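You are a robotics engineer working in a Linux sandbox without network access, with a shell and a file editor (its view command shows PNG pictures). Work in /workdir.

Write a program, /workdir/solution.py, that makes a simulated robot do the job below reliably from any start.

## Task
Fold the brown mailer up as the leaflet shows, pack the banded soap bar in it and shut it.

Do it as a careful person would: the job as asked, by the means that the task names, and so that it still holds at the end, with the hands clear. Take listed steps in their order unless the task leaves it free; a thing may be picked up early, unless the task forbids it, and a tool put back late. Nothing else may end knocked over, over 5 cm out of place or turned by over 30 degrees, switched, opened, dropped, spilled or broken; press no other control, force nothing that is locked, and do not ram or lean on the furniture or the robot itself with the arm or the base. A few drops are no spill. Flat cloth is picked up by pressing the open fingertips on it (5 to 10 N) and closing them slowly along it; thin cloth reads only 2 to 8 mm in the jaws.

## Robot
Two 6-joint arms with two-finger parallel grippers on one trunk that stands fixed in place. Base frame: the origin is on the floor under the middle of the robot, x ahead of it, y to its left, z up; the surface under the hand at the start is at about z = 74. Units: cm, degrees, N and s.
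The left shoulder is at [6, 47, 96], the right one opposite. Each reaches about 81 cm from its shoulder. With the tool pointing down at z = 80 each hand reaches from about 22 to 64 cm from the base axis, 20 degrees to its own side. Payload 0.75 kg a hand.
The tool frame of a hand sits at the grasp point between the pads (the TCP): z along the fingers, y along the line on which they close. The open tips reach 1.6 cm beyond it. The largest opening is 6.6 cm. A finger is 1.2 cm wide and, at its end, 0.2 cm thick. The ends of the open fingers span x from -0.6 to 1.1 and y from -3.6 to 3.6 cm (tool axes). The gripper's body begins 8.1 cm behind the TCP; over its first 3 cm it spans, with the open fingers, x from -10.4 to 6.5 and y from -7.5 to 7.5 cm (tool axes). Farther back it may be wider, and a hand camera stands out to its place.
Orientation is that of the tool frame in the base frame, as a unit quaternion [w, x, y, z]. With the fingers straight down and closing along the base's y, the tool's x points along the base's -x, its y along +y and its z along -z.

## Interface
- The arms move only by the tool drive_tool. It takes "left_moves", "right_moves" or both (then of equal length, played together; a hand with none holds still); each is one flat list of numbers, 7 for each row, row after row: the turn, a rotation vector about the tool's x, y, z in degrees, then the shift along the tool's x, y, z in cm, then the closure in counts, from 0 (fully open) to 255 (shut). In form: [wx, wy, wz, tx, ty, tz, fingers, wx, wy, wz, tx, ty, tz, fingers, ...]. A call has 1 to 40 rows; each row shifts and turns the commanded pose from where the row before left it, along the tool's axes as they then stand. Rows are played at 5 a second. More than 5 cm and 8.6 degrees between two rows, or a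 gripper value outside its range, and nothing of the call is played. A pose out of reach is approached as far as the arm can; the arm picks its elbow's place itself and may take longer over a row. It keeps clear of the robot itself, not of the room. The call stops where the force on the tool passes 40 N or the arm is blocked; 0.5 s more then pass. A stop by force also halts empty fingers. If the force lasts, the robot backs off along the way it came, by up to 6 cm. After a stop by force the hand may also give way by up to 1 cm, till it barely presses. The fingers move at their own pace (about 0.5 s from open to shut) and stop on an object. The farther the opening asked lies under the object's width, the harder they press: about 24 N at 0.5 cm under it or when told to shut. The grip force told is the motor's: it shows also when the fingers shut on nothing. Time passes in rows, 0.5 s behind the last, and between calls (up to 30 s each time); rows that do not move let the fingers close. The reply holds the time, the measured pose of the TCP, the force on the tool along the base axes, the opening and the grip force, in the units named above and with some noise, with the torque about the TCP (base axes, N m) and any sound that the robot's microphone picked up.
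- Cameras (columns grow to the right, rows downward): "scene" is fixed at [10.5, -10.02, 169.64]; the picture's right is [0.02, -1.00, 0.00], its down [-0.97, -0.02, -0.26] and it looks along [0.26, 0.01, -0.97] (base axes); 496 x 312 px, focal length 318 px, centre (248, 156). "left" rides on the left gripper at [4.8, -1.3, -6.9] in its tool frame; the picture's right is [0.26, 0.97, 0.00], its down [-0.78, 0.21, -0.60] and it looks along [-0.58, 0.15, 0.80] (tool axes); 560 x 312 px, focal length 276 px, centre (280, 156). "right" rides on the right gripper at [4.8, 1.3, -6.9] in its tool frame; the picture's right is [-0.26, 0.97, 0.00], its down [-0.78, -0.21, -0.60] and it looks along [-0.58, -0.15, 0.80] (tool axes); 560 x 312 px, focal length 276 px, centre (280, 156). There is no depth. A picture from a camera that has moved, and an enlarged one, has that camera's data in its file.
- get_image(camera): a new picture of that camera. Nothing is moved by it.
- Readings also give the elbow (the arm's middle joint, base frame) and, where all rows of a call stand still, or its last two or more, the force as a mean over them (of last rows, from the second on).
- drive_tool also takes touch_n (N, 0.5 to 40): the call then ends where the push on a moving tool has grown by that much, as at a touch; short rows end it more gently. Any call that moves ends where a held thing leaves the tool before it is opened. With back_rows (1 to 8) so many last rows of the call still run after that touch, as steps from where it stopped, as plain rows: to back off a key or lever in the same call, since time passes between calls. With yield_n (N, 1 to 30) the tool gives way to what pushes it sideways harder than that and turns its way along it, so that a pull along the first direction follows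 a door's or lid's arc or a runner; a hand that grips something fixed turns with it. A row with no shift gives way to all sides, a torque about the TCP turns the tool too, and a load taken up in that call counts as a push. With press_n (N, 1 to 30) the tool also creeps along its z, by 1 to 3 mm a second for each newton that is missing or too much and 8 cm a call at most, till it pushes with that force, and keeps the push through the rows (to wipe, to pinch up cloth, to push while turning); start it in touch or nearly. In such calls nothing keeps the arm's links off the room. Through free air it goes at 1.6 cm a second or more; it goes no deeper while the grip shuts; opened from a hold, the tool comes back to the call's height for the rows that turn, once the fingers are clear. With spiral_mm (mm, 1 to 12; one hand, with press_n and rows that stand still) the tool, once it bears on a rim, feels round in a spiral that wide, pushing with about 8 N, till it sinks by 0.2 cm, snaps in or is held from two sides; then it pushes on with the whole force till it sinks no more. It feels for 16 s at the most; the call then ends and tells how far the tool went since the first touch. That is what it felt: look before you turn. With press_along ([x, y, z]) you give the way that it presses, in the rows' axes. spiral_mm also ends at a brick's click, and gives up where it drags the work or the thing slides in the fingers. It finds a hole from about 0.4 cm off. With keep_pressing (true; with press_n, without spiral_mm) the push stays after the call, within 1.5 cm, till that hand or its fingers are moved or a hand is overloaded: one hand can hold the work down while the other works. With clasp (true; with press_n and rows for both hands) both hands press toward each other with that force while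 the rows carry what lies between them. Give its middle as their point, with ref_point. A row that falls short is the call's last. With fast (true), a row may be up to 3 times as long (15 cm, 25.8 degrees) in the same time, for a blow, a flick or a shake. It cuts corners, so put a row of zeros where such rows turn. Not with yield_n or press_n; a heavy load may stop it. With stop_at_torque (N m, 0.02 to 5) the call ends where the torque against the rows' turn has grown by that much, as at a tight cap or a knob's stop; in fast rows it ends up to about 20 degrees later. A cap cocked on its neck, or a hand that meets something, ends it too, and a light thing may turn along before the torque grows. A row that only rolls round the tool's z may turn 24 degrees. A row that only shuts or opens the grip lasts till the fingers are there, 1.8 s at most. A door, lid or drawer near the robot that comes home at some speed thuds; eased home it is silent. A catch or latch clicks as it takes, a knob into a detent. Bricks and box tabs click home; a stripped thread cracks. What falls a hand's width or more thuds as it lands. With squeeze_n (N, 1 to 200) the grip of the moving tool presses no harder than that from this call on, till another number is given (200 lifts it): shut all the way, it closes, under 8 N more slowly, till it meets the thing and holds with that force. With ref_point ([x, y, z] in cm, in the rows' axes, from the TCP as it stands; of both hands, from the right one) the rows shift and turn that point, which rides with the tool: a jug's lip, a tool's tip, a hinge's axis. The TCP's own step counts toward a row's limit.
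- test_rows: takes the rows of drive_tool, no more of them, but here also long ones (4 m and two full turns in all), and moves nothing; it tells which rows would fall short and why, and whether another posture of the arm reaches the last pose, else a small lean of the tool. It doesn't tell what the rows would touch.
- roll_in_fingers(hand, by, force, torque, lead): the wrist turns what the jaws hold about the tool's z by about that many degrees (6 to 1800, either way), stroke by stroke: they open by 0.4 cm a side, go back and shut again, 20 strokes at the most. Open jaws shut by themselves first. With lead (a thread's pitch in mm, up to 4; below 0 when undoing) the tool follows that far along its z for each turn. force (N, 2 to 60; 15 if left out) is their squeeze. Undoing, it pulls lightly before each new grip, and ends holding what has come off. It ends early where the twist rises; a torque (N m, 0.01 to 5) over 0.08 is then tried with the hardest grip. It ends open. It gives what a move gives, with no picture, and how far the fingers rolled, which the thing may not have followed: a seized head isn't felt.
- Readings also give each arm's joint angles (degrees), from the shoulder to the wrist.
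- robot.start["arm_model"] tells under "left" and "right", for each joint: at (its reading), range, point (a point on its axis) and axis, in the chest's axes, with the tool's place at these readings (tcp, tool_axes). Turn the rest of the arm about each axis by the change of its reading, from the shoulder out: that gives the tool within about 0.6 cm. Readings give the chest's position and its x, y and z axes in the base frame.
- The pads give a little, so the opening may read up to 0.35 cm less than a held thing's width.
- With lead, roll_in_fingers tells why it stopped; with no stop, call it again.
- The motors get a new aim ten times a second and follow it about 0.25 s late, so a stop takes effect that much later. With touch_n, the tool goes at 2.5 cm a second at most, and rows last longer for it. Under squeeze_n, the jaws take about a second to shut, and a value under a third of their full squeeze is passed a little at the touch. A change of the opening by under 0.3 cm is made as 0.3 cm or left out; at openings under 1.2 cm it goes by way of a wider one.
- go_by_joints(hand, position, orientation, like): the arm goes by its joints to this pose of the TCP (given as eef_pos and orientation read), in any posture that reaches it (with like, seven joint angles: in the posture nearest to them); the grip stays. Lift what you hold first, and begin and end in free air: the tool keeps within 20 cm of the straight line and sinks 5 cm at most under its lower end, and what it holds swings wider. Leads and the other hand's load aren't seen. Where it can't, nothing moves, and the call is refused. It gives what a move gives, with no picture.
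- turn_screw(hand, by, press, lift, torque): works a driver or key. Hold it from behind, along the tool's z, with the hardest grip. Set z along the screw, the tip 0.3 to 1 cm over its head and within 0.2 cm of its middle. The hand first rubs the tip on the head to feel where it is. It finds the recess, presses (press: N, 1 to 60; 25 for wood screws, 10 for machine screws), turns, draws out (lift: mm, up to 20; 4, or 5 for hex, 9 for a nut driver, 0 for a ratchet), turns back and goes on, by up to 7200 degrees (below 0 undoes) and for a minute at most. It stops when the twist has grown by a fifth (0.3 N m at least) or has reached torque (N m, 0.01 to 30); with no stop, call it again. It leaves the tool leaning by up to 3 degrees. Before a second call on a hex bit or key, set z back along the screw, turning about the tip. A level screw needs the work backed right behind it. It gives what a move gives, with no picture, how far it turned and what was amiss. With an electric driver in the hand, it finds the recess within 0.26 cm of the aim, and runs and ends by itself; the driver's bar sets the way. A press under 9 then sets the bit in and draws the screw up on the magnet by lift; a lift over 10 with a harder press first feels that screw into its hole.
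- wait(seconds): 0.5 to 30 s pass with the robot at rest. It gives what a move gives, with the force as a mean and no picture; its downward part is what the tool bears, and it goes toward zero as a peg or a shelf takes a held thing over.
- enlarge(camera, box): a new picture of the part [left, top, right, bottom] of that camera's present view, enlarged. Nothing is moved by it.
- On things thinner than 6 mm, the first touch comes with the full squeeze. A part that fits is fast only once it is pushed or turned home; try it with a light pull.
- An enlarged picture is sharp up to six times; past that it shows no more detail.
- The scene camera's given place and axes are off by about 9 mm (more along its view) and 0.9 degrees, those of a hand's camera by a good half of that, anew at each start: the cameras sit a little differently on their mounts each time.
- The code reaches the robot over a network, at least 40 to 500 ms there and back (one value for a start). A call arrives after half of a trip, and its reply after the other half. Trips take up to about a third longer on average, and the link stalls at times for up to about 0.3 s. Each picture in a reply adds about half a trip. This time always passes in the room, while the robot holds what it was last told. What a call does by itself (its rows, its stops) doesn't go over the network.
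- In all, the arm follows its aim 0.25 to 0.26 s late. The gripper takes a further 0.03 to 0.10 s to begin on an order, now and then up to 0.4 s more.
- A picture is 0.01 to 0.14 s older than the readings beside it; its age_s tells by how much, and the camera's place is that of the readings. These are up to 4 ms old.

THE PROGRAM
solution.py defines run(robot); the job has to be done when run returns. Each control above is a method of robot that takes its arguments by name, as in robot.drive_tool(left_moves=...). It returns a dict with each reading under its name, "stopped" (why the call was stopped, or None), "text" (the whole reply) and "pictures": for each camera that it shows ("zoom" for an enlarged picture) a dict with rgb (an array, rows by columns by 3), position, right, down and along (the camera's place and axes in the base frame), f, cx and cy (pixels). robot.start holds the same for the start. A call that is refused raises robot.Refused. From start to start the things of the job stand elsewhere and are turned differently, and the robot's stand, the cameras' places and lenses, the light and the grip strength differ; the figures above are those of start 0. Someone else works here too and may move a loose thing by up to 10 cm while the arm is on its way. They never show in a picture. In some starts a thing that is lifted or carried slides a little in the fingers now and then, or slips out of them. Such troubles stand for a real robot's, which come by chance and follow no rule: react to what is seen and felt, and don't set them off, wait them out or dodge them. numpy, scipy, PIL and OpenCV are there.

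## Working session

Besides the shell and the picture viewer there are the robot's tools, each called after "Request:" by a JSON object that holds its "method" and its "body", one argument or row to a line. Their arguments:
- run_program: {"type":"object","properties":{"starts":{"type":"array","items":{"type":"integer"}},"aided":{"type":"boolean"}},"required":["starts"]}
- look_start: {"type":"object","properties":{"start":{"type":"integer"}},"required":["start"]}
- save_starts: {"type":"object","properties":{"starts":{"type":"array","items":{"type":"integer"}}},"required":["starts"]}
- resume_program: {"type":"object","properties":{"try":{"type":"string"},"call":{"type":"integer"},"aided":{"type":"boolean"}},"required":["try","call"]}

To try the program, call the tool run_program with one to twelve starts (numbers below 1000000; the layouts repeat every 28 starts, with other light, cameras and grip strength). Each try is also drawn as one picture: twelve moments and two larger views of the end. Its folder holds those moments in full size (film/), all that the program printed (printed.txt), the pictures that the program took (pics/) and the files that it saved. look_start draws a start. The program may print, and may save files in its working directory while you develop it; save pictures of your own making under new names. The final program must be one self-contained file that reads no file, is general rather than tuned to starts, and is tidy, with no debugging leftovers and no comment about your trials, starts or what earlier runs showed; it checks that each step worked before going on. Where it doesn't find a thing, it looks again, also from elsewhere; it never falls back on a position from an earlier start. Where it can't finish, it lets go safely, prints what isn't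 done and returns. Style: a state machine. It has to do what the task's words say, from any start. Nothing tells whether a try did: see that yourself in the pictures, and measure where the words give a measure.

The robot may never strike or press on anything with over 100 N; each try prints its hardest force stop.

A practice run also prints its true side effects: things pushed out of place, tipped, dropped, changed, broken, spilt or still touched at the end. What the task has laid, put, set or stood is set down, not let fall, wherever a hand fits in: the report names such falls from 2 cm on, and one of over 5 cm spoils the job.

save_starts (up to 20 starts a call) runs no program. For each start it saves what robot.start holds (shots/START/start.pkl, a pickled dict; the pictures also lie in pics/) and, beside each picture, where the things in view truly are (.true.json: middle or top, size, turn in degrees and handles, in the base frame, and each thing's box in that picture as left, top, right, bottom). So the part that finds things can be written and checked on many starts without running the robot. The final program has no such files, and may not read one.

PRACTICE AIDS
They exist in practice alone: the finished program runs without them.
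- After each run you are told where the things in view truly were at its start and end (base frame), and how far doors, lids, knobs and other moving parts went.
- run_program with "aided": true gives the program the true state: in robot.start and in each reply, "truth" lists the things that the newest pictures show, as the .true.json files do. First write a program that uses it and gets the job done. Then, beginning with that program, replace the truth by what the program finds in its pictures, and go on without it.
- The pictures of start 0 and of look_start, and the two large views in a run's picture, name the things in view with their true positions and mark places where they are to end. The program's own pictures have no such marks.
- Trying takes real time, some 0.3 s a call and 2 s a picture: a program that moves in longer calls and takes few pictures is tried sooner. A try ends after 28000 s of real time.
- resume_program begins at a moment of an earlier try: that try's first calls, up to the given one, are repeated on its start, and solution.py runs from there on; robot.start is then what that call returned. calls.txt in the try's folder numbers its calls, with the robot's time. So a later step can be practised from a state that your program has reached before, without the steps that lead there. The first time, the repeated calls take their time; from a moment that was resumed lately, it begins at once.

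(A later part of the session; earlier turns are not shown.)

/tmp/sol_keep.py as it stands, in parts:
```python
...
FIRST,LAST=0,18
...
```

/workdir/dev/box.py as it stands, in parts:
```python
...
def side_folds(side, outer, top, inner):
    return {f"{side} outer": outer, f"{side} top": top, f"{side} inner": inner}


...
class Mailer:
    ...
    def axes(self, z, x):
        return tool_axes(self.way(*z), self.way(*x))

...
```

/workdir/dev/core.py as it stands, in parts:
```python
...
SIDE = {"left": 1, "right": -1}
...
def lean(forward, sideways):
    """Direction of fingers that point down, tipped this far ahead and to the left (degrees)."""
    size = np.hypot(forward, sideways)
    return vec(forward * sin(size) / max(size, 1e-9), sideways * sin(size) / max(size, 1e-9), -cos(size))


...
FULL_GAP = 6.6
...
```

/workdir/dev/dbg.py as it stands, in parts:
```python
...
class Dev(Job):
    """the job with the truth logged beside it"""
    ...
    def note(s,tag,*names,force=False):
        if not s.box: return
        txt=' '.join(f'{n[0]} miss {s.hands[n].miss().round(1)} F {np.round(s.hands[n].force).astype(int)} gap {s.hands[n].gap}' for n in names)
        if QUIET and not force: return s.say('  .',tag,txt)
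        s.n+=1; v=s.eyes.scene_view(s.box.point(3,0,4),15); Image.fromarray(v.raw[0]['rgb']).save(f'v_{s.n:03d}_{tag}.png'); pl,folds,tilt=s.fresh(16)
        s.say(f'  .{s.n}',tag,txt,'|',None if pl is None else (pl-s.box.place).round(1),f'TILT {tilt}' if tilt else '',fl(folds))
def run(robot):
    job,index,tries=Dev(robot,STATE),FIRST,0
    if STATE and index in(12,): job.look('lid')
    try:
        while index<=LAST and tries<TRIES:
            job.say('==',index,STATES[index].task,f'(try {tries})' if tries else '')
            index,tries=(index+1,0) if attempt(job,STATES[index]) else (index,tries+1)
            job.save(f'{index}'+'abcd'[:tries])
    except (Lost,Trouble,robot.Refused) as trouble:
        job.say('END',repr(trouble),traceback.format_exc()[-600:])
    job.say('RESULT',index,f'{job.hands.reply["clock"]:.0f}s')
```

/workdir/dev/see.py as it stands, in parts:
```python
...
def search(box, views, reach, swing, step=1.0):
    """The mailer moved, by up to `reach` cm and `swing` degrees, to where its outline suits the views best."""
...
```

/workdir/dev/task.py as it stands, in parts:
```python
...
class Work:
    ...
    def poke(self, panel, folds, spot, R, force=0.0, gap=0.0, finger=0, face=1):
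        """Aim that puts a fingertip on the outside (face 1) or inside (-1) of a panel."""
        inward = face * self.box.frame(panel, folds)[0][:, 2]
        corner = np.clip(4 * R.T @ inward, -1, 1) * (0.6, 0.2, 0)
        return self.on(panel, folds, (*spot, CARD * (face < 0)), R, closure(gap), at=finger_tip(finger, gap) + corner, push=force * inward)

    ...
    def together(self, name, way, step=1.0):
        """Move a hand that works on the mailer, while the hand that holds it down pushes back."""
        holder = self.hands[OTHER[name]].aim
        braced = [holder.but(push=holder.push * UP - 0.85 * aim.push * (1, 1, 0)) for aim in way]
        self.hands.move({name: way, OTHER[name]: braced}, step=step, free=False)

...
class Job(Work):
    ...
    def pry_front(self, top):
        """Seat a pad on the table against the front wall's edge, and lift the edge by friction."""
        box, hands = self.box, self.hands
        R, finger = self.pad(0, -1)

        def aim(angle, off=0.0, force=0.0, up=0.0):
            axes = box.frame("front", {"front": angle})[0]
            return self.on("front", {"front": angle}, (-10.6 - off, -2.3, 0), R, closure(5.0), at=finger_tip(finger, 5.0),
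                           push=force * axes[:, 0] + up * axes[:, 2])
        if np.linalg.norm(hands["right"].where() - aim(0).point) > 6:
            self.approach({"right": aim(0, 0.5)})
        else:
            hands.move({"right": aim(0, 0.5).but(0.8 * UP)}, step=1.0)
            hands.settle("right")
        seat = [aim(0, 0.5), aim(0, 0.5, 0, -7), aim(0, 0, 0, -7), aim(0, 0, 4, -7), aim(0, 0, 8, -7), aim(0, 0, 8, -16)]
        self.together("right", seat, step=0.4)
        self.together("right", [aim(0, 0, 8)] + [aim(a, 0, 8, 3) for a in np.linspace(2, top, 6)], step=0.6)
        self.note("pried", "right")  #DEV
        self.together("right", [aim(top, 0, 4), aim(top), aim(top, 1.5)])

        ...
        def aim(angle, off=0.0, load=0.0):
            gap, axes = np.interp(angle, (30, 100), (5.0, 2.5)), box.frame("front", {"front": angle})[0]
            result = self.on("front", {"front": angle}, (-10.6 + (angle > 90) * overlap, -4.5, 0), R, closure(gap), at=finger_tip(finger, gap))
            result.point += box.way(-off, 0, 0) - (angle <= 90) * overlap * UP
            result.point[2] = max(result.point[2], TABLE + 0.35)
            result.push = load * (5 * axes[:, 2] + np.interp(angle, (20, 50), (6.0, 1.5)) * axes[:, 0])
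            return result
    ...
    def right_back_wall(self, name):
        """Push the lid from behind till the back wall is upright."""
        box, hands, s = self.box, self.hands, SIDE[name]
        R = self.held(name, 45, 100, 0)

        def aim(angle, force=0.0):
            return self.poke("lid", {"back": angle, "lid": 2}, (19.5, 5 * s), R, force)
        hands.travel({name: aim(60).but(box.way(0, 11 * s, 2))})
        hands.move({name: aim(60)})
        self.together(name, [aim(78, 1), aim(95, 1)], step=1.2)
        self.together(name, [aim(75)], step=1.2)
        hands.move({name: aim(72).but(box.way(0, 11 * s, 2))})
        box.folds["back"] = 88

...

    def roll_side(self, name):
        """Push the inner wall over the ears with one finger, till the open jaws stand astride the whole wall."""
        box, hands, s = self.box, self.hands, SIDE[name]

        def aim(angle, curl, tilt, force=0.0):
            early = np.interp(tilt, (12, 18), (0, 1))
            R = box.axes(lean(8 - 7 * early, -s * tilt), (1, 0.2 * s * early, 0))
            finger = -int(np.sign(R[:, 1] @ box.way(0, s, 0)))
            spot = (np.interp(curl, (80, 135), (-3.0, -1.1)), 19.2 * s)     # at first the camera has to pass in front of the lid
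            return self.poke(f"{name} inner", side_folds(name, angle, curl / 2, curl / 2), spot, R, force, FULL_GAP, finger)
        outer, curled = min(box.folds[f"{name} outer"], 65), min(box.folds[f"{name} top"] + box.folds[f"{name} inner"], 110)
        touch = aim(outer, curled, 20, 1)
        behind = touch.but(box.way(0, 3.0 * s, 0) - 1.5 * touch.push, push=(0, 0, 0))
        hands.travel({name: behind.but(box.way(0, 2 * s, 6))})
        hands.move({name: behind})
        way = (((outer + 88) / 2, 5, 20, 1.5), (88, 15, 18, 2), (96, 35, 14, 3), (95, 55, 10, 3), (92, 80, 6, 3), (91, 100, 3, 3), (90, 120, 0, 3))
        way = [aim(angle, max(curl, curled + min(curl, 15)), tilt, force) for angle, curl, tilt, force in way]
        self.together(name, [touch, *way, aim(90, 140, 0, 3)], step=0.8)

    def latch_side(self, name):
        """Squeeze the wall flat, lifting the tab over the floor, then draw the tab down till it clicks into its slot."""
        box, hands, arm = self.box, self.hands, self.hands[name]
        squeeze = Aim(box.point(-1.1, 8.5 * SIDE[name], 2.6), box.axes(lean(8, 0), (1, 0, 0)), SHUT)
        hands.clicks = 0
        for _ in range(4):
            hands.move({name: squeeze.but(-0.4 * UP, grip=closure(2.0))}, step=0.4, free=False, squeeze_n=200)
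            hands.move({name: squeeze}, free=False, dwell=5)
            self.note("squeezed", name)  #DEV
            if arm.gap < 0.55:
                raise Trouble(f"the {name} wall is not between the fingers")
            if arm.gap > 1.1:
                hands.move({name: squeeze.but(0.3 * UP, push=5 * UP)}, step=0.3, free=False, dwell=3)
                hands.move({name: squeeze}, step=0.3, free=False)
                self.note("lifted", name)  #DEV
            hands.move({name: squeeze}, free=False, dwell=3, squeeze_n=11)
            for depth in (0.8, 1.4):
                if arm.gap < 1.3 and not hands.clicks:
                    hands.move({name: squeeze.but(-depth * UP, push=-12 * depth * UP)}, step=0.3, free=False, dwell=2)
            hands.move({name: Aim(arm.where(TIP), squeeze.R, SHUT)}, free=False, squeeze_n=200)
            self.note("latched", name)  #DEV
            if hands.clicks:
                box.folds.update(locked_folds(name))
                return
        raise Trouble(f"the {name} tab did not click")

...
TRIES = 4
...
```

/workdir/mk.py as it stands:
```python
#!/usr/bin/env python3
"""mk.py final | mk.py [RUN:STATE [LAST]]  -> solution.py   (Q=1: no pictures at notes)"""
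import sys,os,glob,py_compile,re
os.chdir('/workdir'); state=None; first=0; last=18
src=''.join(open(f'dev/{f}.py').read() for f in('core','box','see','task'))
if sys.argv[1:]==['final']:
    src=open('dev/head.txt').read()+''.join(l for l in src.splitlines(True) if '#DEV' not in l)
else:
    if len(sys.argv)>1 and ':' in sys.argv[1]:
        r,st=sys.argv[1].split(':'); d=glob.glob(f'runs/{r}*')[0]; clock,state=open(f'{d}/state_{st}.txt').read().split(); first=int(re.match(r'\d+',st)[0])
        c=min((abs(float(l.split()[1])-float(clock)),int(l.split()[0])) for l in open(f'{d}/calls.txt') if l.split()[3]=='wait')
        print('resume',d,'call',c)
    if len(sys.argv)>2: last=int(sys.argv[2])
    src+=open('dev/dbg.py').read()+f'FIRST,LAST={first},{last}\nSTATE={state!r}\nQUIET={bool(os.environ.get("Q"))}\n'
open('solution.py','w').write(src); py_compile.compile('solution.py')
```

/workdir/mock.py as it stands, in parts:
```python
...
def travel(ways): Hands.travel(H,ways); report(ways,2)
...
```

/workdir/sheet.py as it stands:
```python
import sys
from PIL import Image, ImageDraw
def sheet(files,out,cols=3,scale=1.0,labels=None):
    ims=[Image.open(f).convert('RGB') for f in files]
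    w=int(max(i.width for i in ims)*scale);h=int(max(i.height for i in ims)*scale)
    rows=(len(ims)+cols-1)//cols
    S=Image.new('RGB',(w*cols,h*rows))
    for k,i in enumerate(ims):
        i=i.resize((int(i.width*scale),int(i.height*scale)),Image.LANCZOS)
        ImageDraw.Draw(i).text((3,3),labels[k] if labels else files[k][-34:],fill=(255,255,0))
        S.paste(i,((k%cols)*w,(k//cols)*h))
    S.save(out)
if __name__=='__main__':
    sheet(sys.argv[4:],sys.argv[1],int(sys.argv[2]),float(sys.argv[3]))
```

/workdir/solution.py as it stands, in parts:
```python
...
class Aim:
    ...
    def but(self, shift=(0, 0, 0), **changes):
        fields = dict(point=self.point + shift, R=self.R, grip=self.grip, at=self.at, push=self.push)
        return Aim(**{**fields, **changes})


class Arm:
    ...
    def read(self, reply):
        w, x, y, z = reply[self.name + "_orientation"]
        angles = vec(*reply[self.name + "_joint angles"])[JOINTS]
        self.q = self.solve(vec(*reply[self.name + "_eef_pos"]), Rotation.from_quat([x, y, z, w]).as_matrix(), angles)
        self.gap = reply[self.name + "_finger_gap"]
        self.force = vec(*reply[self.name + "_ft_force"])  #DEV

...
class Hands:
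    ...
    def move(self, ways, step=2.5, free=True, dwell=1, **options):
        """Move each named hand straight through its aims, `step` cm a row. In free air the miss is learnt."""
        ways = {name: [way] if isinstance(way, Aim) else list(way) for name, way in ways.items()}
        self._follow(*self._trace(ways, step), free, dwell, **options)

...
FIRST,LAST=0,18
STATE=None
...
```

```bash
cd /workdir; python3 - <<'E'
s=open('mk.py').read()
old=s[s.index("        r,st=sys.argv[1].split(':')"):s.index("    if len(sys.argv)>2")]
new='''        state={}
        for item in sys.argv[1].split(','):
            r,st=item.split(':'); d=glob.glob(f'runs/{r}')[0]; clock,blob=open(f'{d}/state_{st}.txt').read().split(); state[float(clock)]=(int(re.match(r'\\d+',st)[0]),blob)
            c=min((abs(float(l.split()[1])-float(clock)),int(l.split()[0])) for l in open(f'{d}/calls.txt') if l.split()[3]=='wait')
            print('resume',d,'call',c)
'''
s=s.replace(old,new); open('mk.py','w').write(s)
s=open('dev/dbg.py').read()
s=s.replace("    job,index,tries=Dev(robot,STATE),FIRST,0\n","    index,blob=STATE[min(STATE,key=lambda t:abs(t-robot.start['clock']))] if STATE else (FIRST,None)\n    job,tries=Dev(robot,blob),0\n")
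open('dev/dbg.py','w').write(s)
s=open('dev/task.py').read()
s=s.replace('''        self.together(name, [aim(78, 1), aim(95, 1)], step=1.2)
        self.together(name, [aim(75)], step=1.2)
        hands.move({name: aim(72).but(box.way(0, 11 * s, 2))})
''','''        self.note("behind", name)  #DEV
        self.together(name, [aim(78, 1), aim(95, 1)], step=1.2)
        self.note("righted", name)  #DEV
        self.together(name, [aim(75)], step=1.2)
        hands.move({name: aim(72).but(box.way(0, 11 * s, 2))})
        self.note("left it", name)  #DEV
''')
s=s.replace('''        hands.move({name: behind})
        way = (((outer''','''        hands.move({name: behind})
        self.note("beside", name)  #DEV
        way = (((outer''')
s=s.replace('''        self.together(name, [touch, *way, aim(90, 140, 0, 3)], step=0.8)
''','''        for w in (touch, *way):  #DEV
            self.together(name, [w], step=0.8); self.note("roll", name)  #DEV
        way, touch = [], way[-1]  #DEV
        self.together(name, [touch, *way, aim(90, 140, 0, 3)], step=0.8)
        self.note("rolled", name)  #DEV
''')
open('dev/task.py','w').write(s)
s=open('dev/dbg.py').read()
s=s.replace("tries<TRIES:","tries<MAXTRIES:"); open('dev/dbg.py','w').write(s)
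s=open('mk.py').read()
s=s.replace("QUIET={bool(os.environ.get(\"Q\"))}\\n","QUIET={bool(os.environ.get(\"Q\"))}\\nMAXTRIES={os.environ.get(\"T\",\"TRIES\")}\\n"); open('mk.py','w').write(s)
E
T=1 ./mk.py 085_start1:8,085_start7:8 8; tail -c 200 solution.py
```

```text
resume runs/085_start1 call (0.0, 333)
resume runs/085_start7 call (0.0, 309)
xX4f/hgS0PggmiRw1sDiiXrVNBMFkb63U5HijPjDWzWg5wV5aX7IpNYpoJSfkXvsXFKXKKllGpW5vI28q8Z9xhpMM3lVDFhv6JyKyKmKtdcn9L4fDvVnz/Z+N6KbJPO734khDE/sHVkuxlP5Pn+WU6fwZ1C1xglLZ/38AIJ6Ygw==')}
QUIET=False
MAXTRIES=1
```

Request:
{"method": "resume_program", "body": {
  "try": "085_start1",
  "call": 333,
  "aided": true
}}

```text
start 1: the program ran to its end; ended at 810 s after 82 calls; force stops 0; side effects: none; picture: runs/086_start1/film.png
truly, at the start (base frame, cm): brown mailer middle [34.5, -7.9, 74.1], turned -114.0 degrees; banded soap bar middle [37.9, -27.6, 75.5], turned -24.0 degrees; brown mailer inside top [34.9, -8.1, 74.3], turned -114.0 degrees; guest soap middle [38.8, -37.0, 76.7], turned -88.0 degrees; guest soap middle [44.8, -37.0, 76.7], turned -93.0 degrees; brown mailer front wall middle [27.3, -4.8, 74.1], turned to 0.0 degrees (shut 90.0, open 0.0); brown mailer left front ear middle [31.7, 5.0, 74.1], turned to -0.0 degrees (shut 90.0, open 0.0); guest soap middle [32.8, -37.0, 76.7], turned -92.0 degrees; brown mailer left outer wall middle [39.1, 2.7, 74.1], turned to -0.0 degrees (shut 90.0, open 0.0); brown mailer left wall top middle [40.4, 5.5, 74.1], turned to -0.0 degrees (shut 90.0, open 0.0); guest soap middle [26.8, -37.0, 76.7], turned -87.0 degrees; washcloth middle [34.1, -57.7, 76.0], its own corners [[35.4, -57.5, 74.5], [42.8, -65.9, 74.5], [22.0, -57.0, 74.5], [34.5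, -43.8, 74.6]], 40% lying open; brown mailer left inner wall middle [41.6, 8.3, 74.1], turned to -0.0 degrees (shut 90.0, open 0.0); brown mailer right front ear middle [23.1, -14.7, 74.1], turned to -0.0 degrees (shut 90.0, open 0.0); brown mailer back wall middle [41.7, -11.1, 74.1], turned to -0.0 degrees (shut 90.0, open 0.0); brown mailer left back ear middle [45.9, -1.2, 74.1], turned to 0.0 degrees (shut 90.0, open 0.0)
truly, at the end (base frame, cm): brown mailer middle [36.2, 1.1, 74.1], turned -76.0 degrees; banded soap bar middle [38.1, -27.6, 75.5], turned -24.0 degrees; brown mailer inside top [36.5, 1.2, 74.3], turned -76.0 degrees; brown mailer left lid wing middle [39.7, 11.9, 84.6], turned to 8.7 degrees (shut 90.0, open 0.0); brown mailer left wall top middle [33.2, 12.9, 78.8], turned to 39.5 degrees (shut 90.0, open 0.0); brown mailer left inner wall middle [33.8, 10.4, 80.0], turned to 70.5 degrees (shut 90.0, open 0.0); brown mailer left front ear middle [30.8, 8.6, 77.1], turned to 87.5 degrees (shut 90.0, open 0.0); brown mailer left outer wall middle [33.6, 11.3, 76.3], turned to 52.0 degrees (shut 90.0, open 0.0); brown mailer tuck flap middle [42.8, 2.7, 91.9], turned to 1.1 degrees (shut 90.0, open 0.0); brown mailer left back ear middle [37.3, 10.5, 77.1], turned to 79.5 degrees (shut 90.0, open 0.0); brown mailer right front ear middle [34.9, -8.0, 77.1], turned to 88.7 degrees (shut 90.0, open 0.0); brown mailer right lid wing middle [44.7, -6.8, 84.6], turned to 0.0 degrees (shut 90.0, open 0.0); brown mailer lid middle [42.3, 2.6, 84.6], turned to 5.0 degrees (shut 90.0, open 0.0); brown mailer right inner wall middle [40.4, -16.1, 74.4], turned to 1.3 degrees (shut 90.0, open 0.0); brown mailer right wall top middle [39.7, -13.2, 74.2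], turned to 1.2 degrees (shut 90.0, open 0.0); brown mailer right outer wall middle [38.9, -10.2, 74.2], turned to 0.8 degrees (shut 90.0, open 0.0)
truly, parts that move: brown mailer front wall turns from 90 (shut) to 0 (open) degrees: 0 at the start, 0 to 138.2 on the way, 79.9 at the end; brown mailer left front ear turns from 90 (shut) to 0 (open) degrees: -0 at the start, -7.4 to 150.7 on the way, 87.5 at the end; brown mailer left outer wall turns from 90 (shut) to 0 (open) degrees: -0 at the start, -0 to 90.5 on the way, 52 at the end; brown mailer left wall top turns from 90 (shut) to 0 (open) degrees: -0 at the start, -0 to 73 on the way, 39.5 at the end; brown mailer left inner wall turns from 90 (shut) to 0 (open) degrees: -0 at the start, -0.1 to 118.6 on the way, 70.5 at the end; brown mailer right front ear turns from 90 (shut) to 0 (open) degrees: -0 at the start, -7.4 to 154.9 on the way, 88.7 at the end; brown mailer back wall turns from 90 (shut) to 0 (open) degrees: -0 at the start, -0 to 151.6 on the way, 81 at the end; brown mailer left back ear turns from 90 (shut) to 0 (open) degrees: 0 at the start, -41.6 to 138.1 on the way, 79.5 at the end
roll the left wall in: the left tab did not click
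```

```bash
cd /workdir; cut -c1-200 runs/086_start1/out.txt | head -18; cd runs/086_start1; python3 ../../sheet.py /tmp/s.png 3 1.1 v_*righted.png v_*left*it.png $(ls v_*roll.png | sed -n '3p;5p;7p') v_*rolled.png
```

```text
== 8 roll the left wall in 
   confirm [-0.03 -0.01 -0.04] 0.85
  .24 behind l miss [ 0.  -0.   0.2] F [-1 -1  1] gap 0.0 | [ 0.1 -0.1  0.6]  back=82 front=88 Lbe=80 Lfe=87 lid=5 Rbe=70 Rfe=89
  .25 righted l miss [-0.1  0.1 -0.4] F [ 6 -4 -3] gap 0.0 | [ 0.1 -0.1  0.6]  back=93 front=88 Lbe=88 Lfe=87 lid=6 Rbe=70 Rfe=89
  .26 left it l miss [-0.1 -0.  -0.4] F [ 3 -2 -3] gap 0.0 | [ 0.  -0.1  0.6]  back=92 front=88 Lbe=88 Lfe=87 lid=7 Rbe=70 Rfe=89
  .27 beside l miss [-0.1  0.1  0.2] F [-2  2 -3] gap 6.39 | [ 0.  -0.1  0.6]  back=92 front=87 Lbe=88 Lfe=87 Lo=46 Lt=4 lid=7 Rbe=70 Rfe=89
  .28 roll l miss [ 0.1 -0.1  0.2] F [1 0 1] gap 6.6 | [ 0.1 -0.1  0.6]  back=90 front=88 Lfe=87 Li=4 Lo=50 Lt=7 lid=7 Rbe=70 Rfe=89
  .29 roll l miss [ 0.2  0.7 -0.5] F [-1  6 -2] gap 6.51 | [ 0.3 -0.4  0.6] TILT 1 back=78 front=89 Lbe=82 Lfe=87 Li=6 Lo=67 Lt=9 Lw=28 lid=6 Rbe=70 Rfe=89
  .30 roll l miss [ 0.2  0.2 -0.2] F [-4  8 -3] gap 6.57 | [ 0.3 -0.4  0.6]  back=77 front=88 Lbe=90 Lfe=90 Li=12 Lo=90 Lt=20 Lw=9 lid=5 Rbe=70 Rfe=89
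  .31 roll l miss [0.3 0.1 0. ] F [-2  3  1] gap 6.57 | [ 0.3 -0.4  0.6]  back=77 front=88 Lbe=91 Lfe=90 Li=13 Lo=90 Lt=35 Lw=9 lid=5 Rbe=70 Rfe=89
  .32 roll l miss [ 0.3 -0.   0.1] F [-2  4  1] gap 6.6 | [ 0.3 -0.4  0.6]  back=77 front=88 Lbe=92 Lfe=90 Li=14 Lo=90 Lt=43 Lw=9 lid=5 Rbe=70 Rfe=89
  .33 roll l miss [ 0.3 -0.1  0.5] F [-6 10  4] gap 6.6 | [ 0.3 -0.4  0.6]  back=77 front=88 Lbe=93 Lfe=89 Li=12 Lo=90 Lt=62 Lw=9 lid=5 Rbe=70 Rfe=89
  .34 roll l miss [-0.1 -0.   0.1] F [-3  3  2] gap 6.6 | [ 0.3 -0.4  0.6]  back=78 front=88 Lbe=93 Lfe=89 Li=28 Lo=89 Lt=70 Lw=9 lid=5 Rbe=70 Rfe=89
  .35 roll l miss [-0.3 -0.1 -0. ] F [-3 -2  1] gap 6.6 | [ 0.3 -0.4  0.6]  back=78 front=88 Lbe=91 Lfe=89 Li=48 Lo=88 Lt=73 Lw=9 lid=5 Rbe=70 Rfe=89
  .36 rolled l miss [ 0.  -0.1  0.1] F [ 0 -1  0] gap 6.6 | [ 0.3 -0.4  0.6]  back=78 front=88 Lbe=89 Lfe=89 Li=71 Lo=88 Lt=70 Lw=9 lid=5 Rbe=70 Rfe=89
  .37 squeezed l miss [ 0.2 -0.2  0.1] F [ 5 -9 -1] gap 0.81 | [ 0.1 -0.2  1.6]  back=79 front=87 Lbe=90 Lfe=90 Li=118 Lo=90 Lt=61 Lw=9 lid=5 Rbe=70 Rfe=89
  .38 latched l miss [ 0.1 -0.   0. ] F [ 2 -3  1] gap 0.81 | [ 0.2 -0.3  1.6]  back=81 front=88 Lbe=90 Lfe=90 Li=116 Lo=90 Lt=64 Lw=9 lid=5 Rbe=70 Rfe=89
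  .39 squeezed l miss [ 0.  -0.2 -0.5] F [ 1 -4 -1] gap 0.81 | [ 0.1 -0.2  1.6]  back=81 front=87 Lbe=90 Lfe=90 Li=118 Lo=90 Lt=61 Lw=9 lid=5 Rbe=70 Rfe=89
```

View /tmp/s.png

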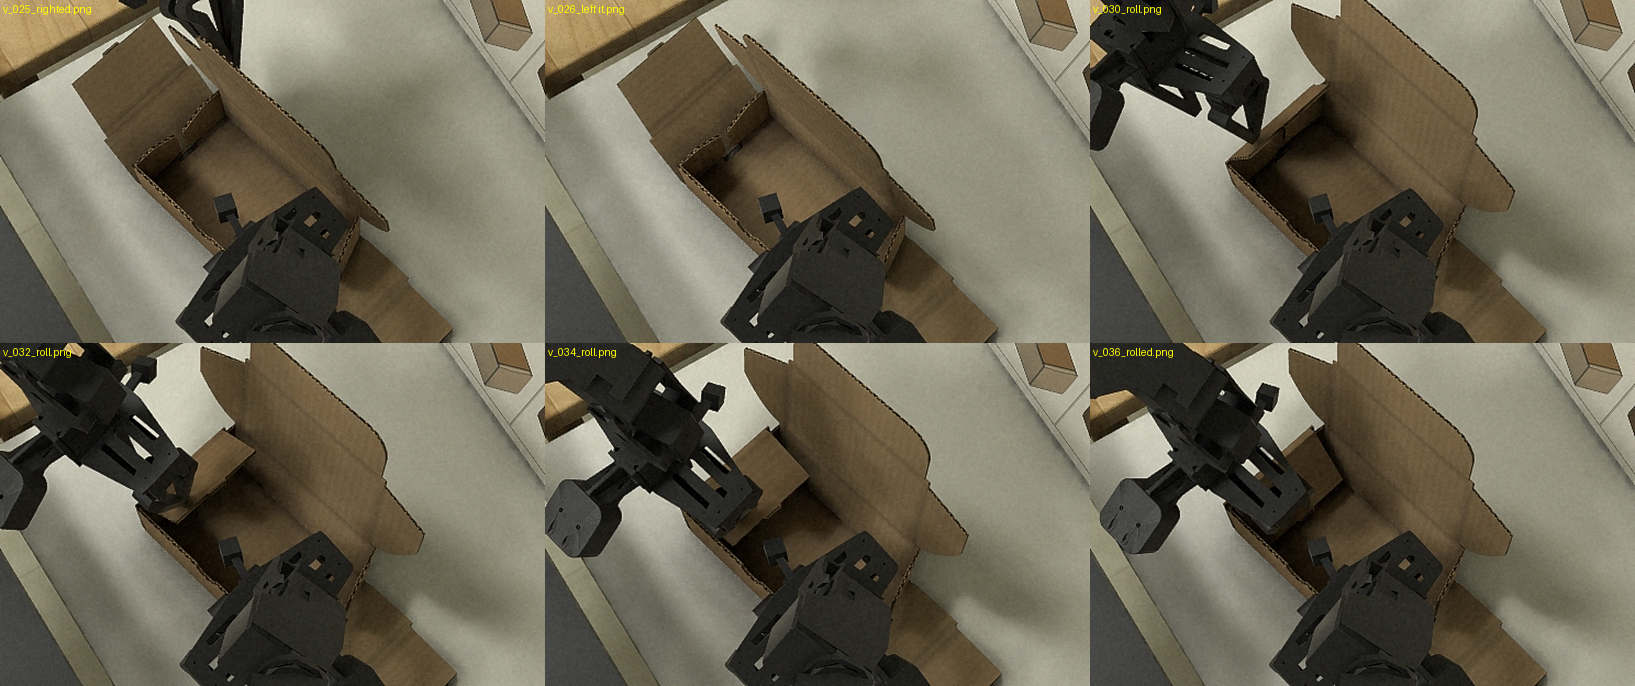

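```bash
cd /workdir; python3 - <<'E'
import glob,re,collections
rows=[]
for f in sorted(glob.glob('runs/0[5-8]*/out.txt')):
    L=open(f).read().split('\n')
    first=True
    for i,l in enumerate(L):
        if l.startswith('=='): first=True
        if 'squeezed l' in l and first:
            first=False
            b=re.search(r'back=(\d+)',l); fr=re.search(r'front=(\d+)',l); lid=re.search(r'lid=(-?\d+)',l); g=re.search(r'gap ([\d.]+)',l)
            nxt=[]
            for m in L[i+1:i+14]:
                if m.startswith(('==','[','TROUBLE')): break
                nxt.append(m)
            n=next((sum('squeezed' in x for x in nxt[:k])+1 for k,m in enumerate(nxt) if 'click' in m),0)
            if b: rows.append((int(b[1]),int(fr[1]),int(lid[1]) if lid else 0,float(g[1]),n,f[5:17]))
for r in sorted(rows): print(r,end='; ')
E
```

```text
(66, 87, 4, 1.98, 0, '081_start9/o'); (77, 87, 5, 0.84, 0, '085_start1/o'); (79, 87, 5, 0.81, 0, '086_start1/o'); (79, 88, 5, 0.8, 0, '085_start7/o'); (83, 88, 5, 4.9, 0, '081_start9/o'); (84, 87, 3, 1.55, 1, '080_start9/o'); (85, 88, 7, 0.53, 0, '085_start1/o'); (86, 88, 0, 4.92, 0, '081_start9/o'); (86, 88, 5, 4.92, 0, '081_start9/o'); (87, 88, 7, 0.5, 0, '085_start1/o'); (87, 88, 7, 4.65, 0, '085_start7/o'); (88, 86, 4, 0.19, 0, '080_start1/o'); (88, 87, 4, 0.19, 0, '080_start1/o'); (88, 88, 4, 0.86, 1, '085_start3/o'); (88, 88, 5, 0.83, 1, '085_start10/'); (88, 88, 5, 1.55, 1, '085_start9/o'); (88, 88, 7, 4.27, 0, '085_start7/o'); (88, 88, 7, 4.34, 0, '085_start7/o'); (89, 88, 4, 0.19, 0, '080_start1/o'); (90, 88, 5, 0.86, 1, '081_start13/'); 
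```

```bash
cd /workdir; python3 - <<'E'
s=open('dev/task.py').read()
s=s.replace('''        self.note("behind", name)  #DEV
        self.together(name, [aim(78, 1), aim(95, 1)], step=1.2)
        self.note("righted", name)  #DEV
''','''        self.together(name, [aim(78, 1), aim(90, 1)], step=1.2)
''')
s=s.replace('''        self.note("left it", name)  #DEV
        box.folds["back"] = 88''','''        self.note("left it", name)  #DEV
        box.folds["back"] = 87''')
s=s.replace('''"""Push the lid from behind till the back wall is upright."""''','''"""Push the lid from behind till it is upright: short of that the ear stands too high, past it the wing is in the way."""''')
old=s[s.index('    def roll_side(self'):s.index('    def latch_side(self')]
new='''    def roll_side(self, name):
        """Push the inner wall over the ears with one finger, till the open jaws stand astride the whole wall."""
        box, hands, s = self.box, self.hands, SIDE[name]

        def aim(angle, curl, tilt, force, part="inner", y=19.2):
            early = np.interp(tilt, (12, 18), (0, 1))
            R = box.axes(lean(8 - 7 * early, -s * tilt), (1, 0.2 * s * early, 0))
            finger = -int(np.sign(R[:, 1] @ box.way(0, s, 0)))
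            x = np.interp(curl, (80, 135), (-3.0, -1.1))     # at first the camera has to pass in front of the lid
            return self.poke(f"{name} {part}", side_folds(name, angle, curl / 2, curl / 2), (x, y * s), R, force, FULL_GAP, finger)
        outer, curled = min(box.folds[f"{name} outer"], 65), min(box.folds[f"{name} top"] + box.folds[f"{name} inner"], 110)
        if curled < 45:
            way = [aim(outer, curled, 20, 1), aim((outer + 88) / 2, curled + 5, 20, 1.5), aim(88, curled + 15, 18, 2)]
        else:                                                # a wall that was rolled before is pushed up by its outer part
            way = [aim(angle, curled, 14, force, "outer", 13.7) for angle, force in ((outer, 1), ((outer + 90) / 2, 1.5), (92, 2))]
            way += [aim(92, curled, 12, 3, "top", 14.8), aim(92, curled + 5, 10, 3, "inner", 16.0)]
        way += [aim(angle, curl, tilt, 3) for angle, curl, tilt in ((96, 35, 14), (95, 55, 10), (92, 80, 6), (91, 100, 3), (90, 120, 0), (90, 140, 0))
                if curl > curled + 10]
        behind = way[0].but(box.way(0, 3.0 * s, 0) - 1.5 * way[0].push * (1, 1, curled < 45), push=(0, 0, 0))
        hands.travel({name: behind.but(box.way(0, 2 * s, 6))})
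        hands.move({name: behind})
        for w in way[:-1] * (curled > 45):  #DEV
            self.together(name, [w], step=0.8); self.note("roll", name); way = way[-1:]  #DEV
        self.together(name, way, step=0.8)
        self.note("rolled", name)  #DEV

'''
s=s.replace(old,new)
open('dev/task.py','w').write(s)
E
FOLDS='{7:{"back":82,"lid":6,"front":79,"left outer":50,"left top":50,"left inner":50}}' ./mock.py "range(8,9)" 2>&1 | cut -c1-200 | head -40; head -24 runs/085_start4/out.txt | cut -c1-220;  T=1 ./mk.py 085_start1:8a,085_start7:8 8
```

```text
8 roll the left wall in
  right_back_wall:422<fold_side:519 l  l.finger+1/left wing=0.2
  right_back_wall:425<fold_side:519 l  l.finger-1/tuck=0.1 l.finger-1/left wing=0.1
  latch_side:495<fold_side:521 l  l.finger-1/left front ear=0.2
  latch_side:496<fold_side:521 l  l.finger-1/left top=0.1 l.finger+1/left top=0.1
  latch_side:504<fold_side:521 l  l.finger+1/left outer=0.2 l.finger+1/left front ear=0.2
  latch_side:508<fold_side:521 l  l.finger+1/left outer=0.2 l.finger+1/left front ear=0.2
  slide:148<fold_side:524 l  l.cam/left wing=0.0 l.motor/left wing=0.1 l.finger-1/left back ear=0.1 l.cam/lid=0.5 l.rail/left wing=0.6
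  let_go:70<fold_side:525 l  l.finger+1/left outer=0.2
rows 1364
== 0 find the flat mailer 
   survey [32.92 -5.29 15.88] [32.92 -5.29 15.88] [32.82 -5.4  15.9 ] 9
   survey [32.92 -5.29 15.88] [32.92 -5.29 15.88] [32.82 -5.39 15.89] 9
   calibrated [33.59 -4.7  16.34] 0.38 [ 0.87 -0.07  0.05 -2.99 -2.36 -0.82] [-0.79 -0.95  0.31  5.85  1.01 -1.14]
TROUBLE find the flat mailer the views of the blank do not agree
== 0 find the flat mailer (try 1)
   survey [32.92 -5.25 15.87] [32.92 -5.25 15.87] [32.82 -5.4  15.88] 11
   survey [32.92 -5.25 15.87] [32.92 -5.25 15.87] [32.81 -5.41 15.88] 11
   calibrated [33.84 -4.59 16.2 ] 0.06 [ 0.64 -0.07 -0.33 -3.06 -2.52 -1.28] [-0.62 -0.13 -0.82  5.93  1.25 -1.02]
   frame off [0.34 0.81 1.2 ]
   edge 24.25
[1] look 199s [33.9 -4.7 16.2] fit 0.96  | off [ 0.1 -0.1 -0. ]  
== 1 lift the front wall 
   confirm [0.09 0.02 0.05] 0.86
[2] look 232s [35.9  0.6 12.3] fit 0.99  | off [ 0.1 -0.1 -0.9]  
   confirm [-0.05  0.05  0.  ] 0.94
  .3 pried r miss [ 0.1 -0.2 -0.6] F [-12  -6  -4] gap 5.1 | [ 0.2 -0.2  1.9]  front=14
  .4 pried r miss [ 3.5 -1.3 -0.2] F [ 5  9 -3] gap 4.89 | [ 0.3 -0.1  1.9]  
  .5 pried r miss [ 3.4 -1.3  0. ] F [-1 -1 -2] gap 4.89 | [ 0.3 -0.2  1.9]  
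[6] look 298s [36.4  0.5 13.7] fit 0.99  | off [ 0.2 -0.1 -0.5]  
== 1 lift the front wall (try 1)
   confirm [-0.03  0.05 -0.  ] 0.94
  .7 pried r miss [-0.1 -0.2 -0.6] F [-10   4  -4] gap 5.12 | [-0.1 -0.1  0.5]  front=13
  .8 pried r miss [ 3.5 -1.3 -0. ] F [-2 -6 -2] gap 4.89 | [ 0.  -0.1  1.5]  
resume runs/085_start1 call (0.0, 394)
resume runs/085_start7 call (0.0, 309)
```

Request:
{"method": "resume_program", "body": {
  "try": "085_start1",
  "call": 394,
  "aided": true
}}

```text
start 1: the program crashed; ended at 864 s after 31 calls; force stops 0; side effects: order box front is still touched; picture: runs/087_start1/film.png
truly, at the start (base frame, cm): brown mailer middle [34.5, -7.9, 74.1], turned -114.0 degrees; banded soap bar middle [37.9, -27.6, 75.5], turned -24.0 degrees; brown mailer inside top [34.9, -8.1, 74.3], turned -114.0 degrees; guest soap middle [38.8, -37.0, 76.7], turned -88.0 degrees; guest soap middle [44.8, -37.0, 76.7], turned -93.0 degrees; brown mailer front wall middle [27.3, -4.8, 74.1], turned to 0.0 degrees (shut 90.0, open 0.0); brown mailer left front ear middle [31.7, 5.0, 74.1], turned to -0.0 degrees (shut 90.0, open 0.0); guest soap middle [32.8, -37.0, 76.7], turned -92.0 degrees; brown mailer left outer wall middle [39.1, 2.7, 74.1], turned to -0.0 degrees (shut 90.0, open 0.0); brown mailer left wall top middle [40.4, 5.5, 74.1], turned to -0.0 degrees (shut 90.0, open 0.0); guest soap middle [26.8, -37.0, 76.7], turned -87.0 degrees; washcloth middle [34.1, -57.7, 76.0], its own corners [[35.4, -57.5, 74.5], [42.8, -65.9, 74.5], [22.0, -57.0, 74.5], [34.5, -43.8, 74.6]], 40% lying open; brown mailer left inner wall middle [41.6, 8.3, 74.1], turned to -0.0 degrees (shut 90.0, open 0.0); brown mailer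 right front ear middle [23.1, -14.7, 74.1], turned to -0.0 degrees (shut 90.0, open 0.0); brown mailer back wall middle [41.7, -11.1, 74.1], turned to -0.0 degrees (shut 90.0, open 0.0); brown mailer left back ear middle [45.9, -1.2, 74.1], turned to 0.0 degrees (shut 90.0, open 0.0)
truly, at the end (base frame, cm): brown mailer middle [35.3, 1.1, 74.1], turned -78.0 degrees; banded soap bar middle [38.1, -27.6, 75.5], turned -24.0 degrees; brown mailer inside top [35.7, 1.2, 74.3], turned -78.0 degrees; brown mailer front wall middle [30.1, 0.1, 76.9], turned to 88.0 degrees (shut 90.0, open 0.0); brown mailer right front ear middle [34.1, -7.8, 76.8], turned to 88.6 degrees (shut 90.0, open 0.0); brown mailer left wall top middle [32.6, 13.9, 78.1], turned to 32.7 degrees (shut 90.0, open 0.0); brown mailer right outer wall middle [37.7, -10.2, 74.2], turned to 0.7 degrees (shut 90.0, open 0.0); brown mailer right back ear middle [40.2, -7.2, 76.8], turned to 70.5 degrees (shut 90.0, open 0.0); brown mailer left outer wall middle [33.0, 11.8, 76.0], turned to 41.1 degrees (shut 90.0, open 0.0); brown mailer left inner wall middle [33.0, 11.9, 79.9], turned to 72.0 degrees (shut 90.0, open 0.0); brown mailer back wall middle [40.4, 2.2, 76.9], turned to 87.7 degrees (shut 90.0, open 0.0); brown mailer left front ear middle [30.5, 8.9, 76.8], turned to 87.4 degrees (shut 90.0, open 0.0); brown mailer right wall top middle [38.3, -13.2, 74.2], turned to 1.2 degrees (shut 90.0, open 0.0); brown mailer lid middle [40.2, 2.2, 84.6], turned to 6.4 degrees (shut 90.0, open 0.0); brown mailer left back ear middle [36.4, 10.4, 76.8], turned to 82.5 degrees (shut 90.0, open 0.0); brown mailer right lid wing middle [42.2, -7.3, 84.7], turned to 0.0 degrees (shut 90.0, open 0.0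)
truly, parts that move: brown mailer front wall turns from 90 (shut) to 0 (open) degrees: 0 at the start, 0 to 89.3 on the way, 88 at the end; brown mailer left front ear turns from 90 (shut) to 0 (open) degrees: -0 at the start, -0 to 89.9 on the way, 87.4 at the end; brown mailer left outer wall turns from 90 (shut) to 0 (open) degrees: -0 at the start, -0 to 90.5 on the way, 41.1 at the end; brown mailer left wall top turns from 90 (shut) to 0 (open) degrees: -0 at the start, -0 to 63.5 on the way, 32.7 at the end; brown mailer left inner wall turns from 90 (shut) to 0 (open) degrees: -0 at the start, -0 to 122.8 on the way, 72 at the end; brown mailer right front ear turns from 90 (shut) to 0 (open) degrees: -0 at the start, -0 to 88.7 on the way, 88.6 at the end; brown mailer back wall turns from 90 (shut) to 0 (open) degrees: -0 at the start, -0 to 92.7 on the way, 87.7 at the end; brown mailer left back ear turns from 90 (shut) to 0 (open) degrees: 0 at the start, 0 to 90 on the way, 82.5 at the end
Traceback (most recent call last):
  File "solution.py", line 1727, in run
    index,tries=(index+1,0) if attempt(job,STATES[index]) else (index,tries+1)
                               ~~~~~~~^^^^^^^^^^^^^^^^^^^
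  File "solution.py", line 1624, in attempt
    state.act(job)
    ~~~~~~~~~^^^^^
  File "solution.py", line 1588, in <lambda>
    State(f"roll the {side} wall in", place, lambda job: job.fold_side(side), [side, "front", "back"],
                                                         ~~~~~~~~~~~~~^^^^^^
  File "solution.py", line 1349, in fold_side
    self.roll_side(name)
    ~~~~~~~~~~~~~~^^^^^^
  File "solution.py", line 1313, in roll_side
    for w in way[:-1] * (curled > 45):  #DEV
             ~~~~~~~~~^~~~~~~~~~~~~~~
TypeError: can't multiply sequence by non-int of type 'numpy.bool'
```

```bash
cd /workdir; cut -c1-200 runs/087_start1/out.txt | head -30; cd runs/085_start4; python3 ../../sheet.py /tmp/s.png 2 1.3 v_003* v_004* ; grep -n "" calls.txt | sed -n 150,185p | cut -c1-110
```

```text
== 8 roll the left wall in 
   confirm [ 0.   -0.04  0.06] 0.87
[34] look 824s [35.2  1.1 10.6] fit 0.91 back=80 front=80 Lbe=84 Lfe=66 Li=67 Lo=40 Lt=39 lid=6 Rbe=79 Rfe=100 | off [ 0.1 -0.  -0.4]  Lfe-22 Lbe+7 Lw-10 Lt+6 Li-5 Rfe+11
   confirm [-0.04  0.04 -0.06] 0.9
  .35 left it l miss [-0.3 -0.  -0.3] F [-4  0 -4] gap 0.0 | [-0.1 -0.2  1.4]  back=88 front=88 Lbe=82 Lfe=87 Lo=41 Lw=10 lid=6 Rbe=70 Rfe=89
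150:150 251.8 s drive_tool
151:151 253.0 s drive_tool
152:152 255.9 s drive_tool
153:153 258.6 s drive_tool
154:154 258.7 s enlarge
155:155 260.7 s drive_tool
156:156 262.1 s drive_tool
157:157 263.2 s drive_tool
158:158 264.4 s drive_tool
159:159 267.1 s drive_tool
160:160 270.7 s drive_tool
161:161 270.8 s enlarge
162:162 272.7 s drive_tool
163:163 274.5 s drive_tool
164:164 275.6 s drive_tool
165:165 276.8 s drive_tool
166:166 278.0 s drive_tool
167:167 279.1 s drive_tool
168:168 280.4 s drive_tool
169:169 281.5 s drive_tool
170:170 284.3 s drive_tool
171:171 287.9 s drive_tool
172:172 288.0 s enlarge
173:173 289.9 s drive_tool
174:174 292.4 s drive_tool
175:175 298.0 s drive_tool
176:176 298.1 s get_image
177:177 298.2 s get_image
178:178 298.3 s enlarge
179:179 300.3 s wait
180:180 306.1 s drive_tool
181:181 308.1 s drive_tool
182:182 308.1 s get_image
183:183 308.2 s get_image
184:184 308.3 s enlarge
185:185 310.9 s drive_tool
```

View /tmp/s.png

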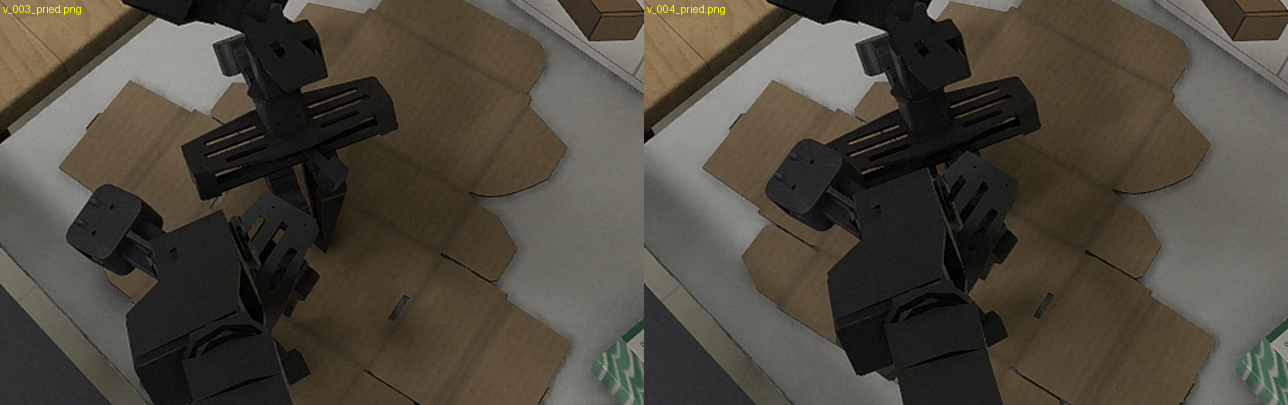

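```bash
cd /workdir; python3 - <<'E'
s=open('dev/task.py').read()
s=s.replace("way[:-1] * (curled > 45)","way[:-1] * int(curled > 45)")
s=s.replace('''        self.together("right", seat, step=0.4)
''','''        for w in seat[:-1]:  #DEV
            self.together("right", [w], step=0.4); self.note("seat", "right"); seat = seat[-1:]  #DEV
        self.together("right", seat, step=0.4)
        self.note("seated", "right")  #DEV
        for w in [aim(0, 0, 8), aim(2, 0, 8, 3), aim(9, 0, 8, 3)]:  #DEV
            self.together("right", [w], step=0.6); self.note("lift", "right")  #DEV
''')
s=s.replace('''        self.together("right", [aim(0, 0, 8)] + [aim(a, 0, 8, 3) for a in np.linspace(2, top, 6)], step=0.6)''','''        self.together("right", [aim(a, 0, 8, 3) for a in np.linspace(12, top, 6)], step=0.6)''')
open('dev/task.py','w').write(s)
s=open('mk.py').read()
s=s.replace("    if len(sys.argv)>2: last=int(sys.argv[2])","    if len(sys.argv)>2: last=sys.argv[2]")
open('mk.py','w').write(s)
s=open('dev/dbg.py').read()
s=s.replace("    job,tries=Dev(robot,blob),0\n","    job,tries,last=Dev(robot,blob),0,LAST if LAST>=0 else index-LAST-1\n").replace("while index<=LAST and","while index<=last and")
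open('dev/dbg.py','w').write(s)
E
T=1 ./mk.py 085_start1:8a,085_start4:1 -1; ./mock.py "range(1,9)" | tail -3
```

```text
resume runs/085_start1 call (0.0, 394)
resume runs/085_start4 call (0.0, 117)
  slide:148<fold_side:529 l  l.cam/left wing=0.0 l.motor/left wing=0.1 l.finger-1/left back ear=0.1 l.cam/lid=0.5 l.rail/left wing=0.6
  let_go:70<fold_side:530 l  l.finger+1/left outer=0.2
rows 1375
```

Request:
{"method": "resume_program", "body": {
  "try": "085_start1",
  "call": 394,
  "aided": true
}}

```text
start 1: the program ran to its end; ended at 902 s after 56 calls; force stops 1, the hardest at 40 N; side effects: none; picture: runs/088_start1/film.png
truly, at the start (base frame, cm): brown mailer middle [34.5, -7.9, 74.1], turned -114.0 degrees; banded soap bar middle [37.9, -27.6, 75.5], turned -24.0 degrees; brown mailer inside top [34.9, -8.1, 74.3], turned -114.0 degrees; guest soap middle [38.8, -37.0, 76.7], turned -88.0 degrees; guest soap middle [44.8, -37.0, 76.7], turned -93.0 degrees; brown mailer front wall middle [27.3, -4.8, 74.1], turned to 0.0 degrees (shut 90.0, open 0.0); brown mailer left front ear middle [31.7, 5.0, 74.1], turned to -0.0 degrees (shut 90.0, open 0.0); guest soap middle [32.8, -37.0, 76.7], turned -92.0 degrees; brown mailer left outer wall middle [39.1, 2.7, 74.1], turned to -0.0 degrees (shut 90.0, open 0.0); brown mailer left wall top middle [40.4, 5.5, 74.1], turned to -0.0 degrees (shut 90.0, open 0.0); guest soap middle [26.8, -37.0, 76.7], turned -87.0 degrees; washcloth middle [34.1, -57.7, 76.0], its own corners [[35.4, -57.5, 74.5], [42.8, -65.9, 74.5], [22.0, -57.0, 74.5], [34.5, -43.8, 74.6]], 40% lying open; brown mailer left inner wall middle [41.6, 8.3, 74.1], turned to -0.0 degrees (shut 90.0, open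 0.0); brown mailer right front ear middle [23.1, -14.7, 74.1], turned to -0.0 degrees (shut 90.0, open 0.0); brown mailer back wall middle [41.7, -11.1, 74.1], turned to -0.0 degrees (shut 90.0, open 0.0); brown mailer left back ear middle [45.9, -1.2, 74.1], turned to 0.0 degrees (shut 90.0, open 0.0)
truly, at the end (base frame, cm): brown mailer middle [37.3, -0.5, 74.1], turned -81.0 degrees; banded soap bar middle [38.1, -27.6, 75.5], turned -24.0 degrees; brown mailer inside top [37.7, -0.4, 74.3], turned -81.0 degrees; brown mailer left lid wing middle [40.9, 9.9, 84.7], turned to 9.6 degrees (shut 90.0, open 0.0); brown mailer left inner wall middle [35.7, 9.3, 80.4], turned to 67.3 degrees (shut 90.0, open 0.0); brown mailer left wall top middle [35.4, 11.6, 78.8], turned to 32.8 degrees (shut 90.0, open 0.0); brown mailer right lid wing middle [44.3, -9.1, 84.7], turned to 0.0 degrees (shut 90.0, open 0.0); brown mailer right front ear middle [35.3, -9.4, 77.1], turned to 88.6 degrees (shut 90.0, open 0.0); brown mailer left front ear middle [32.6, 7.5, 77.1], turned to 87.5 degrees (shut 90.0, open 0.0); brown mailer left outer wall middle [35.6, 9.9, 76.3], turned to 52.0 degrees (shut 90.0, open 0.0); brown mailer tuck flap middle [42.6, 0.4, 92.0], turned to 1.1 degrees (shut 90.0, open 0.0); brown mailer left back ear middle [39.1, 8.7, 77.0], turned to 82.3 degrees (shut 90.0, open 0.0); brown mailer right inner wall middle [40.1, -17.9, 74.4], turned to 1.2 degrees (shut 90.0, open 0.0); brown mailer right wall top middle [39.6, -15.0, 74.2], turned to 1.1 degrees (shut 90.0, open 0.0); brown mailer right outer wall middle [39.1, -11.9, 74.2], turned to 0.6 degrees (shut 90.0, open 0.0); brown mailer right back ear middle [42.0, -9.1, 76.9], turned to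 70.5 degrees (shut 90.0, open 0.0)
truly, parts that move: brown mailer front wall turns from 90 (shut) to 0 (open) degrees: 0 at the start, 0 to 89.3 on the way, 79.9 at the end; brown mailer left front ear turns from 90 (shut) to 0 (open) degrees: -0 at the start, -0 to 100 on the way, 87.5 at the end; brown mailer left outer wall turns from 90 (shut) to 0 (open) degrees: -0 at the start, -0 to 90.8 on the way, 52 at the end; brown mailer left wall top turns from 90 (shut) to 0 (open) degrees: -0 at the start, -0 to 53.3 on the way, 32.8 at the end; brown mailer left inner wall turns from 90 (shut) to 0 (open) degrees: -0 at the start, -0 to 83.1 on the way, 67.3 at the end; brown mailer right front ear turns from 90 (shut) to 0 (open) degrees: -0 at the start, -0 to 88.7 on the way, 88.6 at the end; brown mailer back wall turns from 90 (shut) to 0 (open) degrees: -0 at the start, -0 to 87.1 on the way, 84.8 at the end; brown mailer left back ear turns from 90 (shut) to 0 (open) degrees: 0 at the start, 0 to 95.3 on the way, 82.3 at the end
roll the left wall in: stopped in row 5 (left hand): the force on the tool passed its limit at 40 N (the readings are from after the stop); the commanded pose is now the measured one
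```

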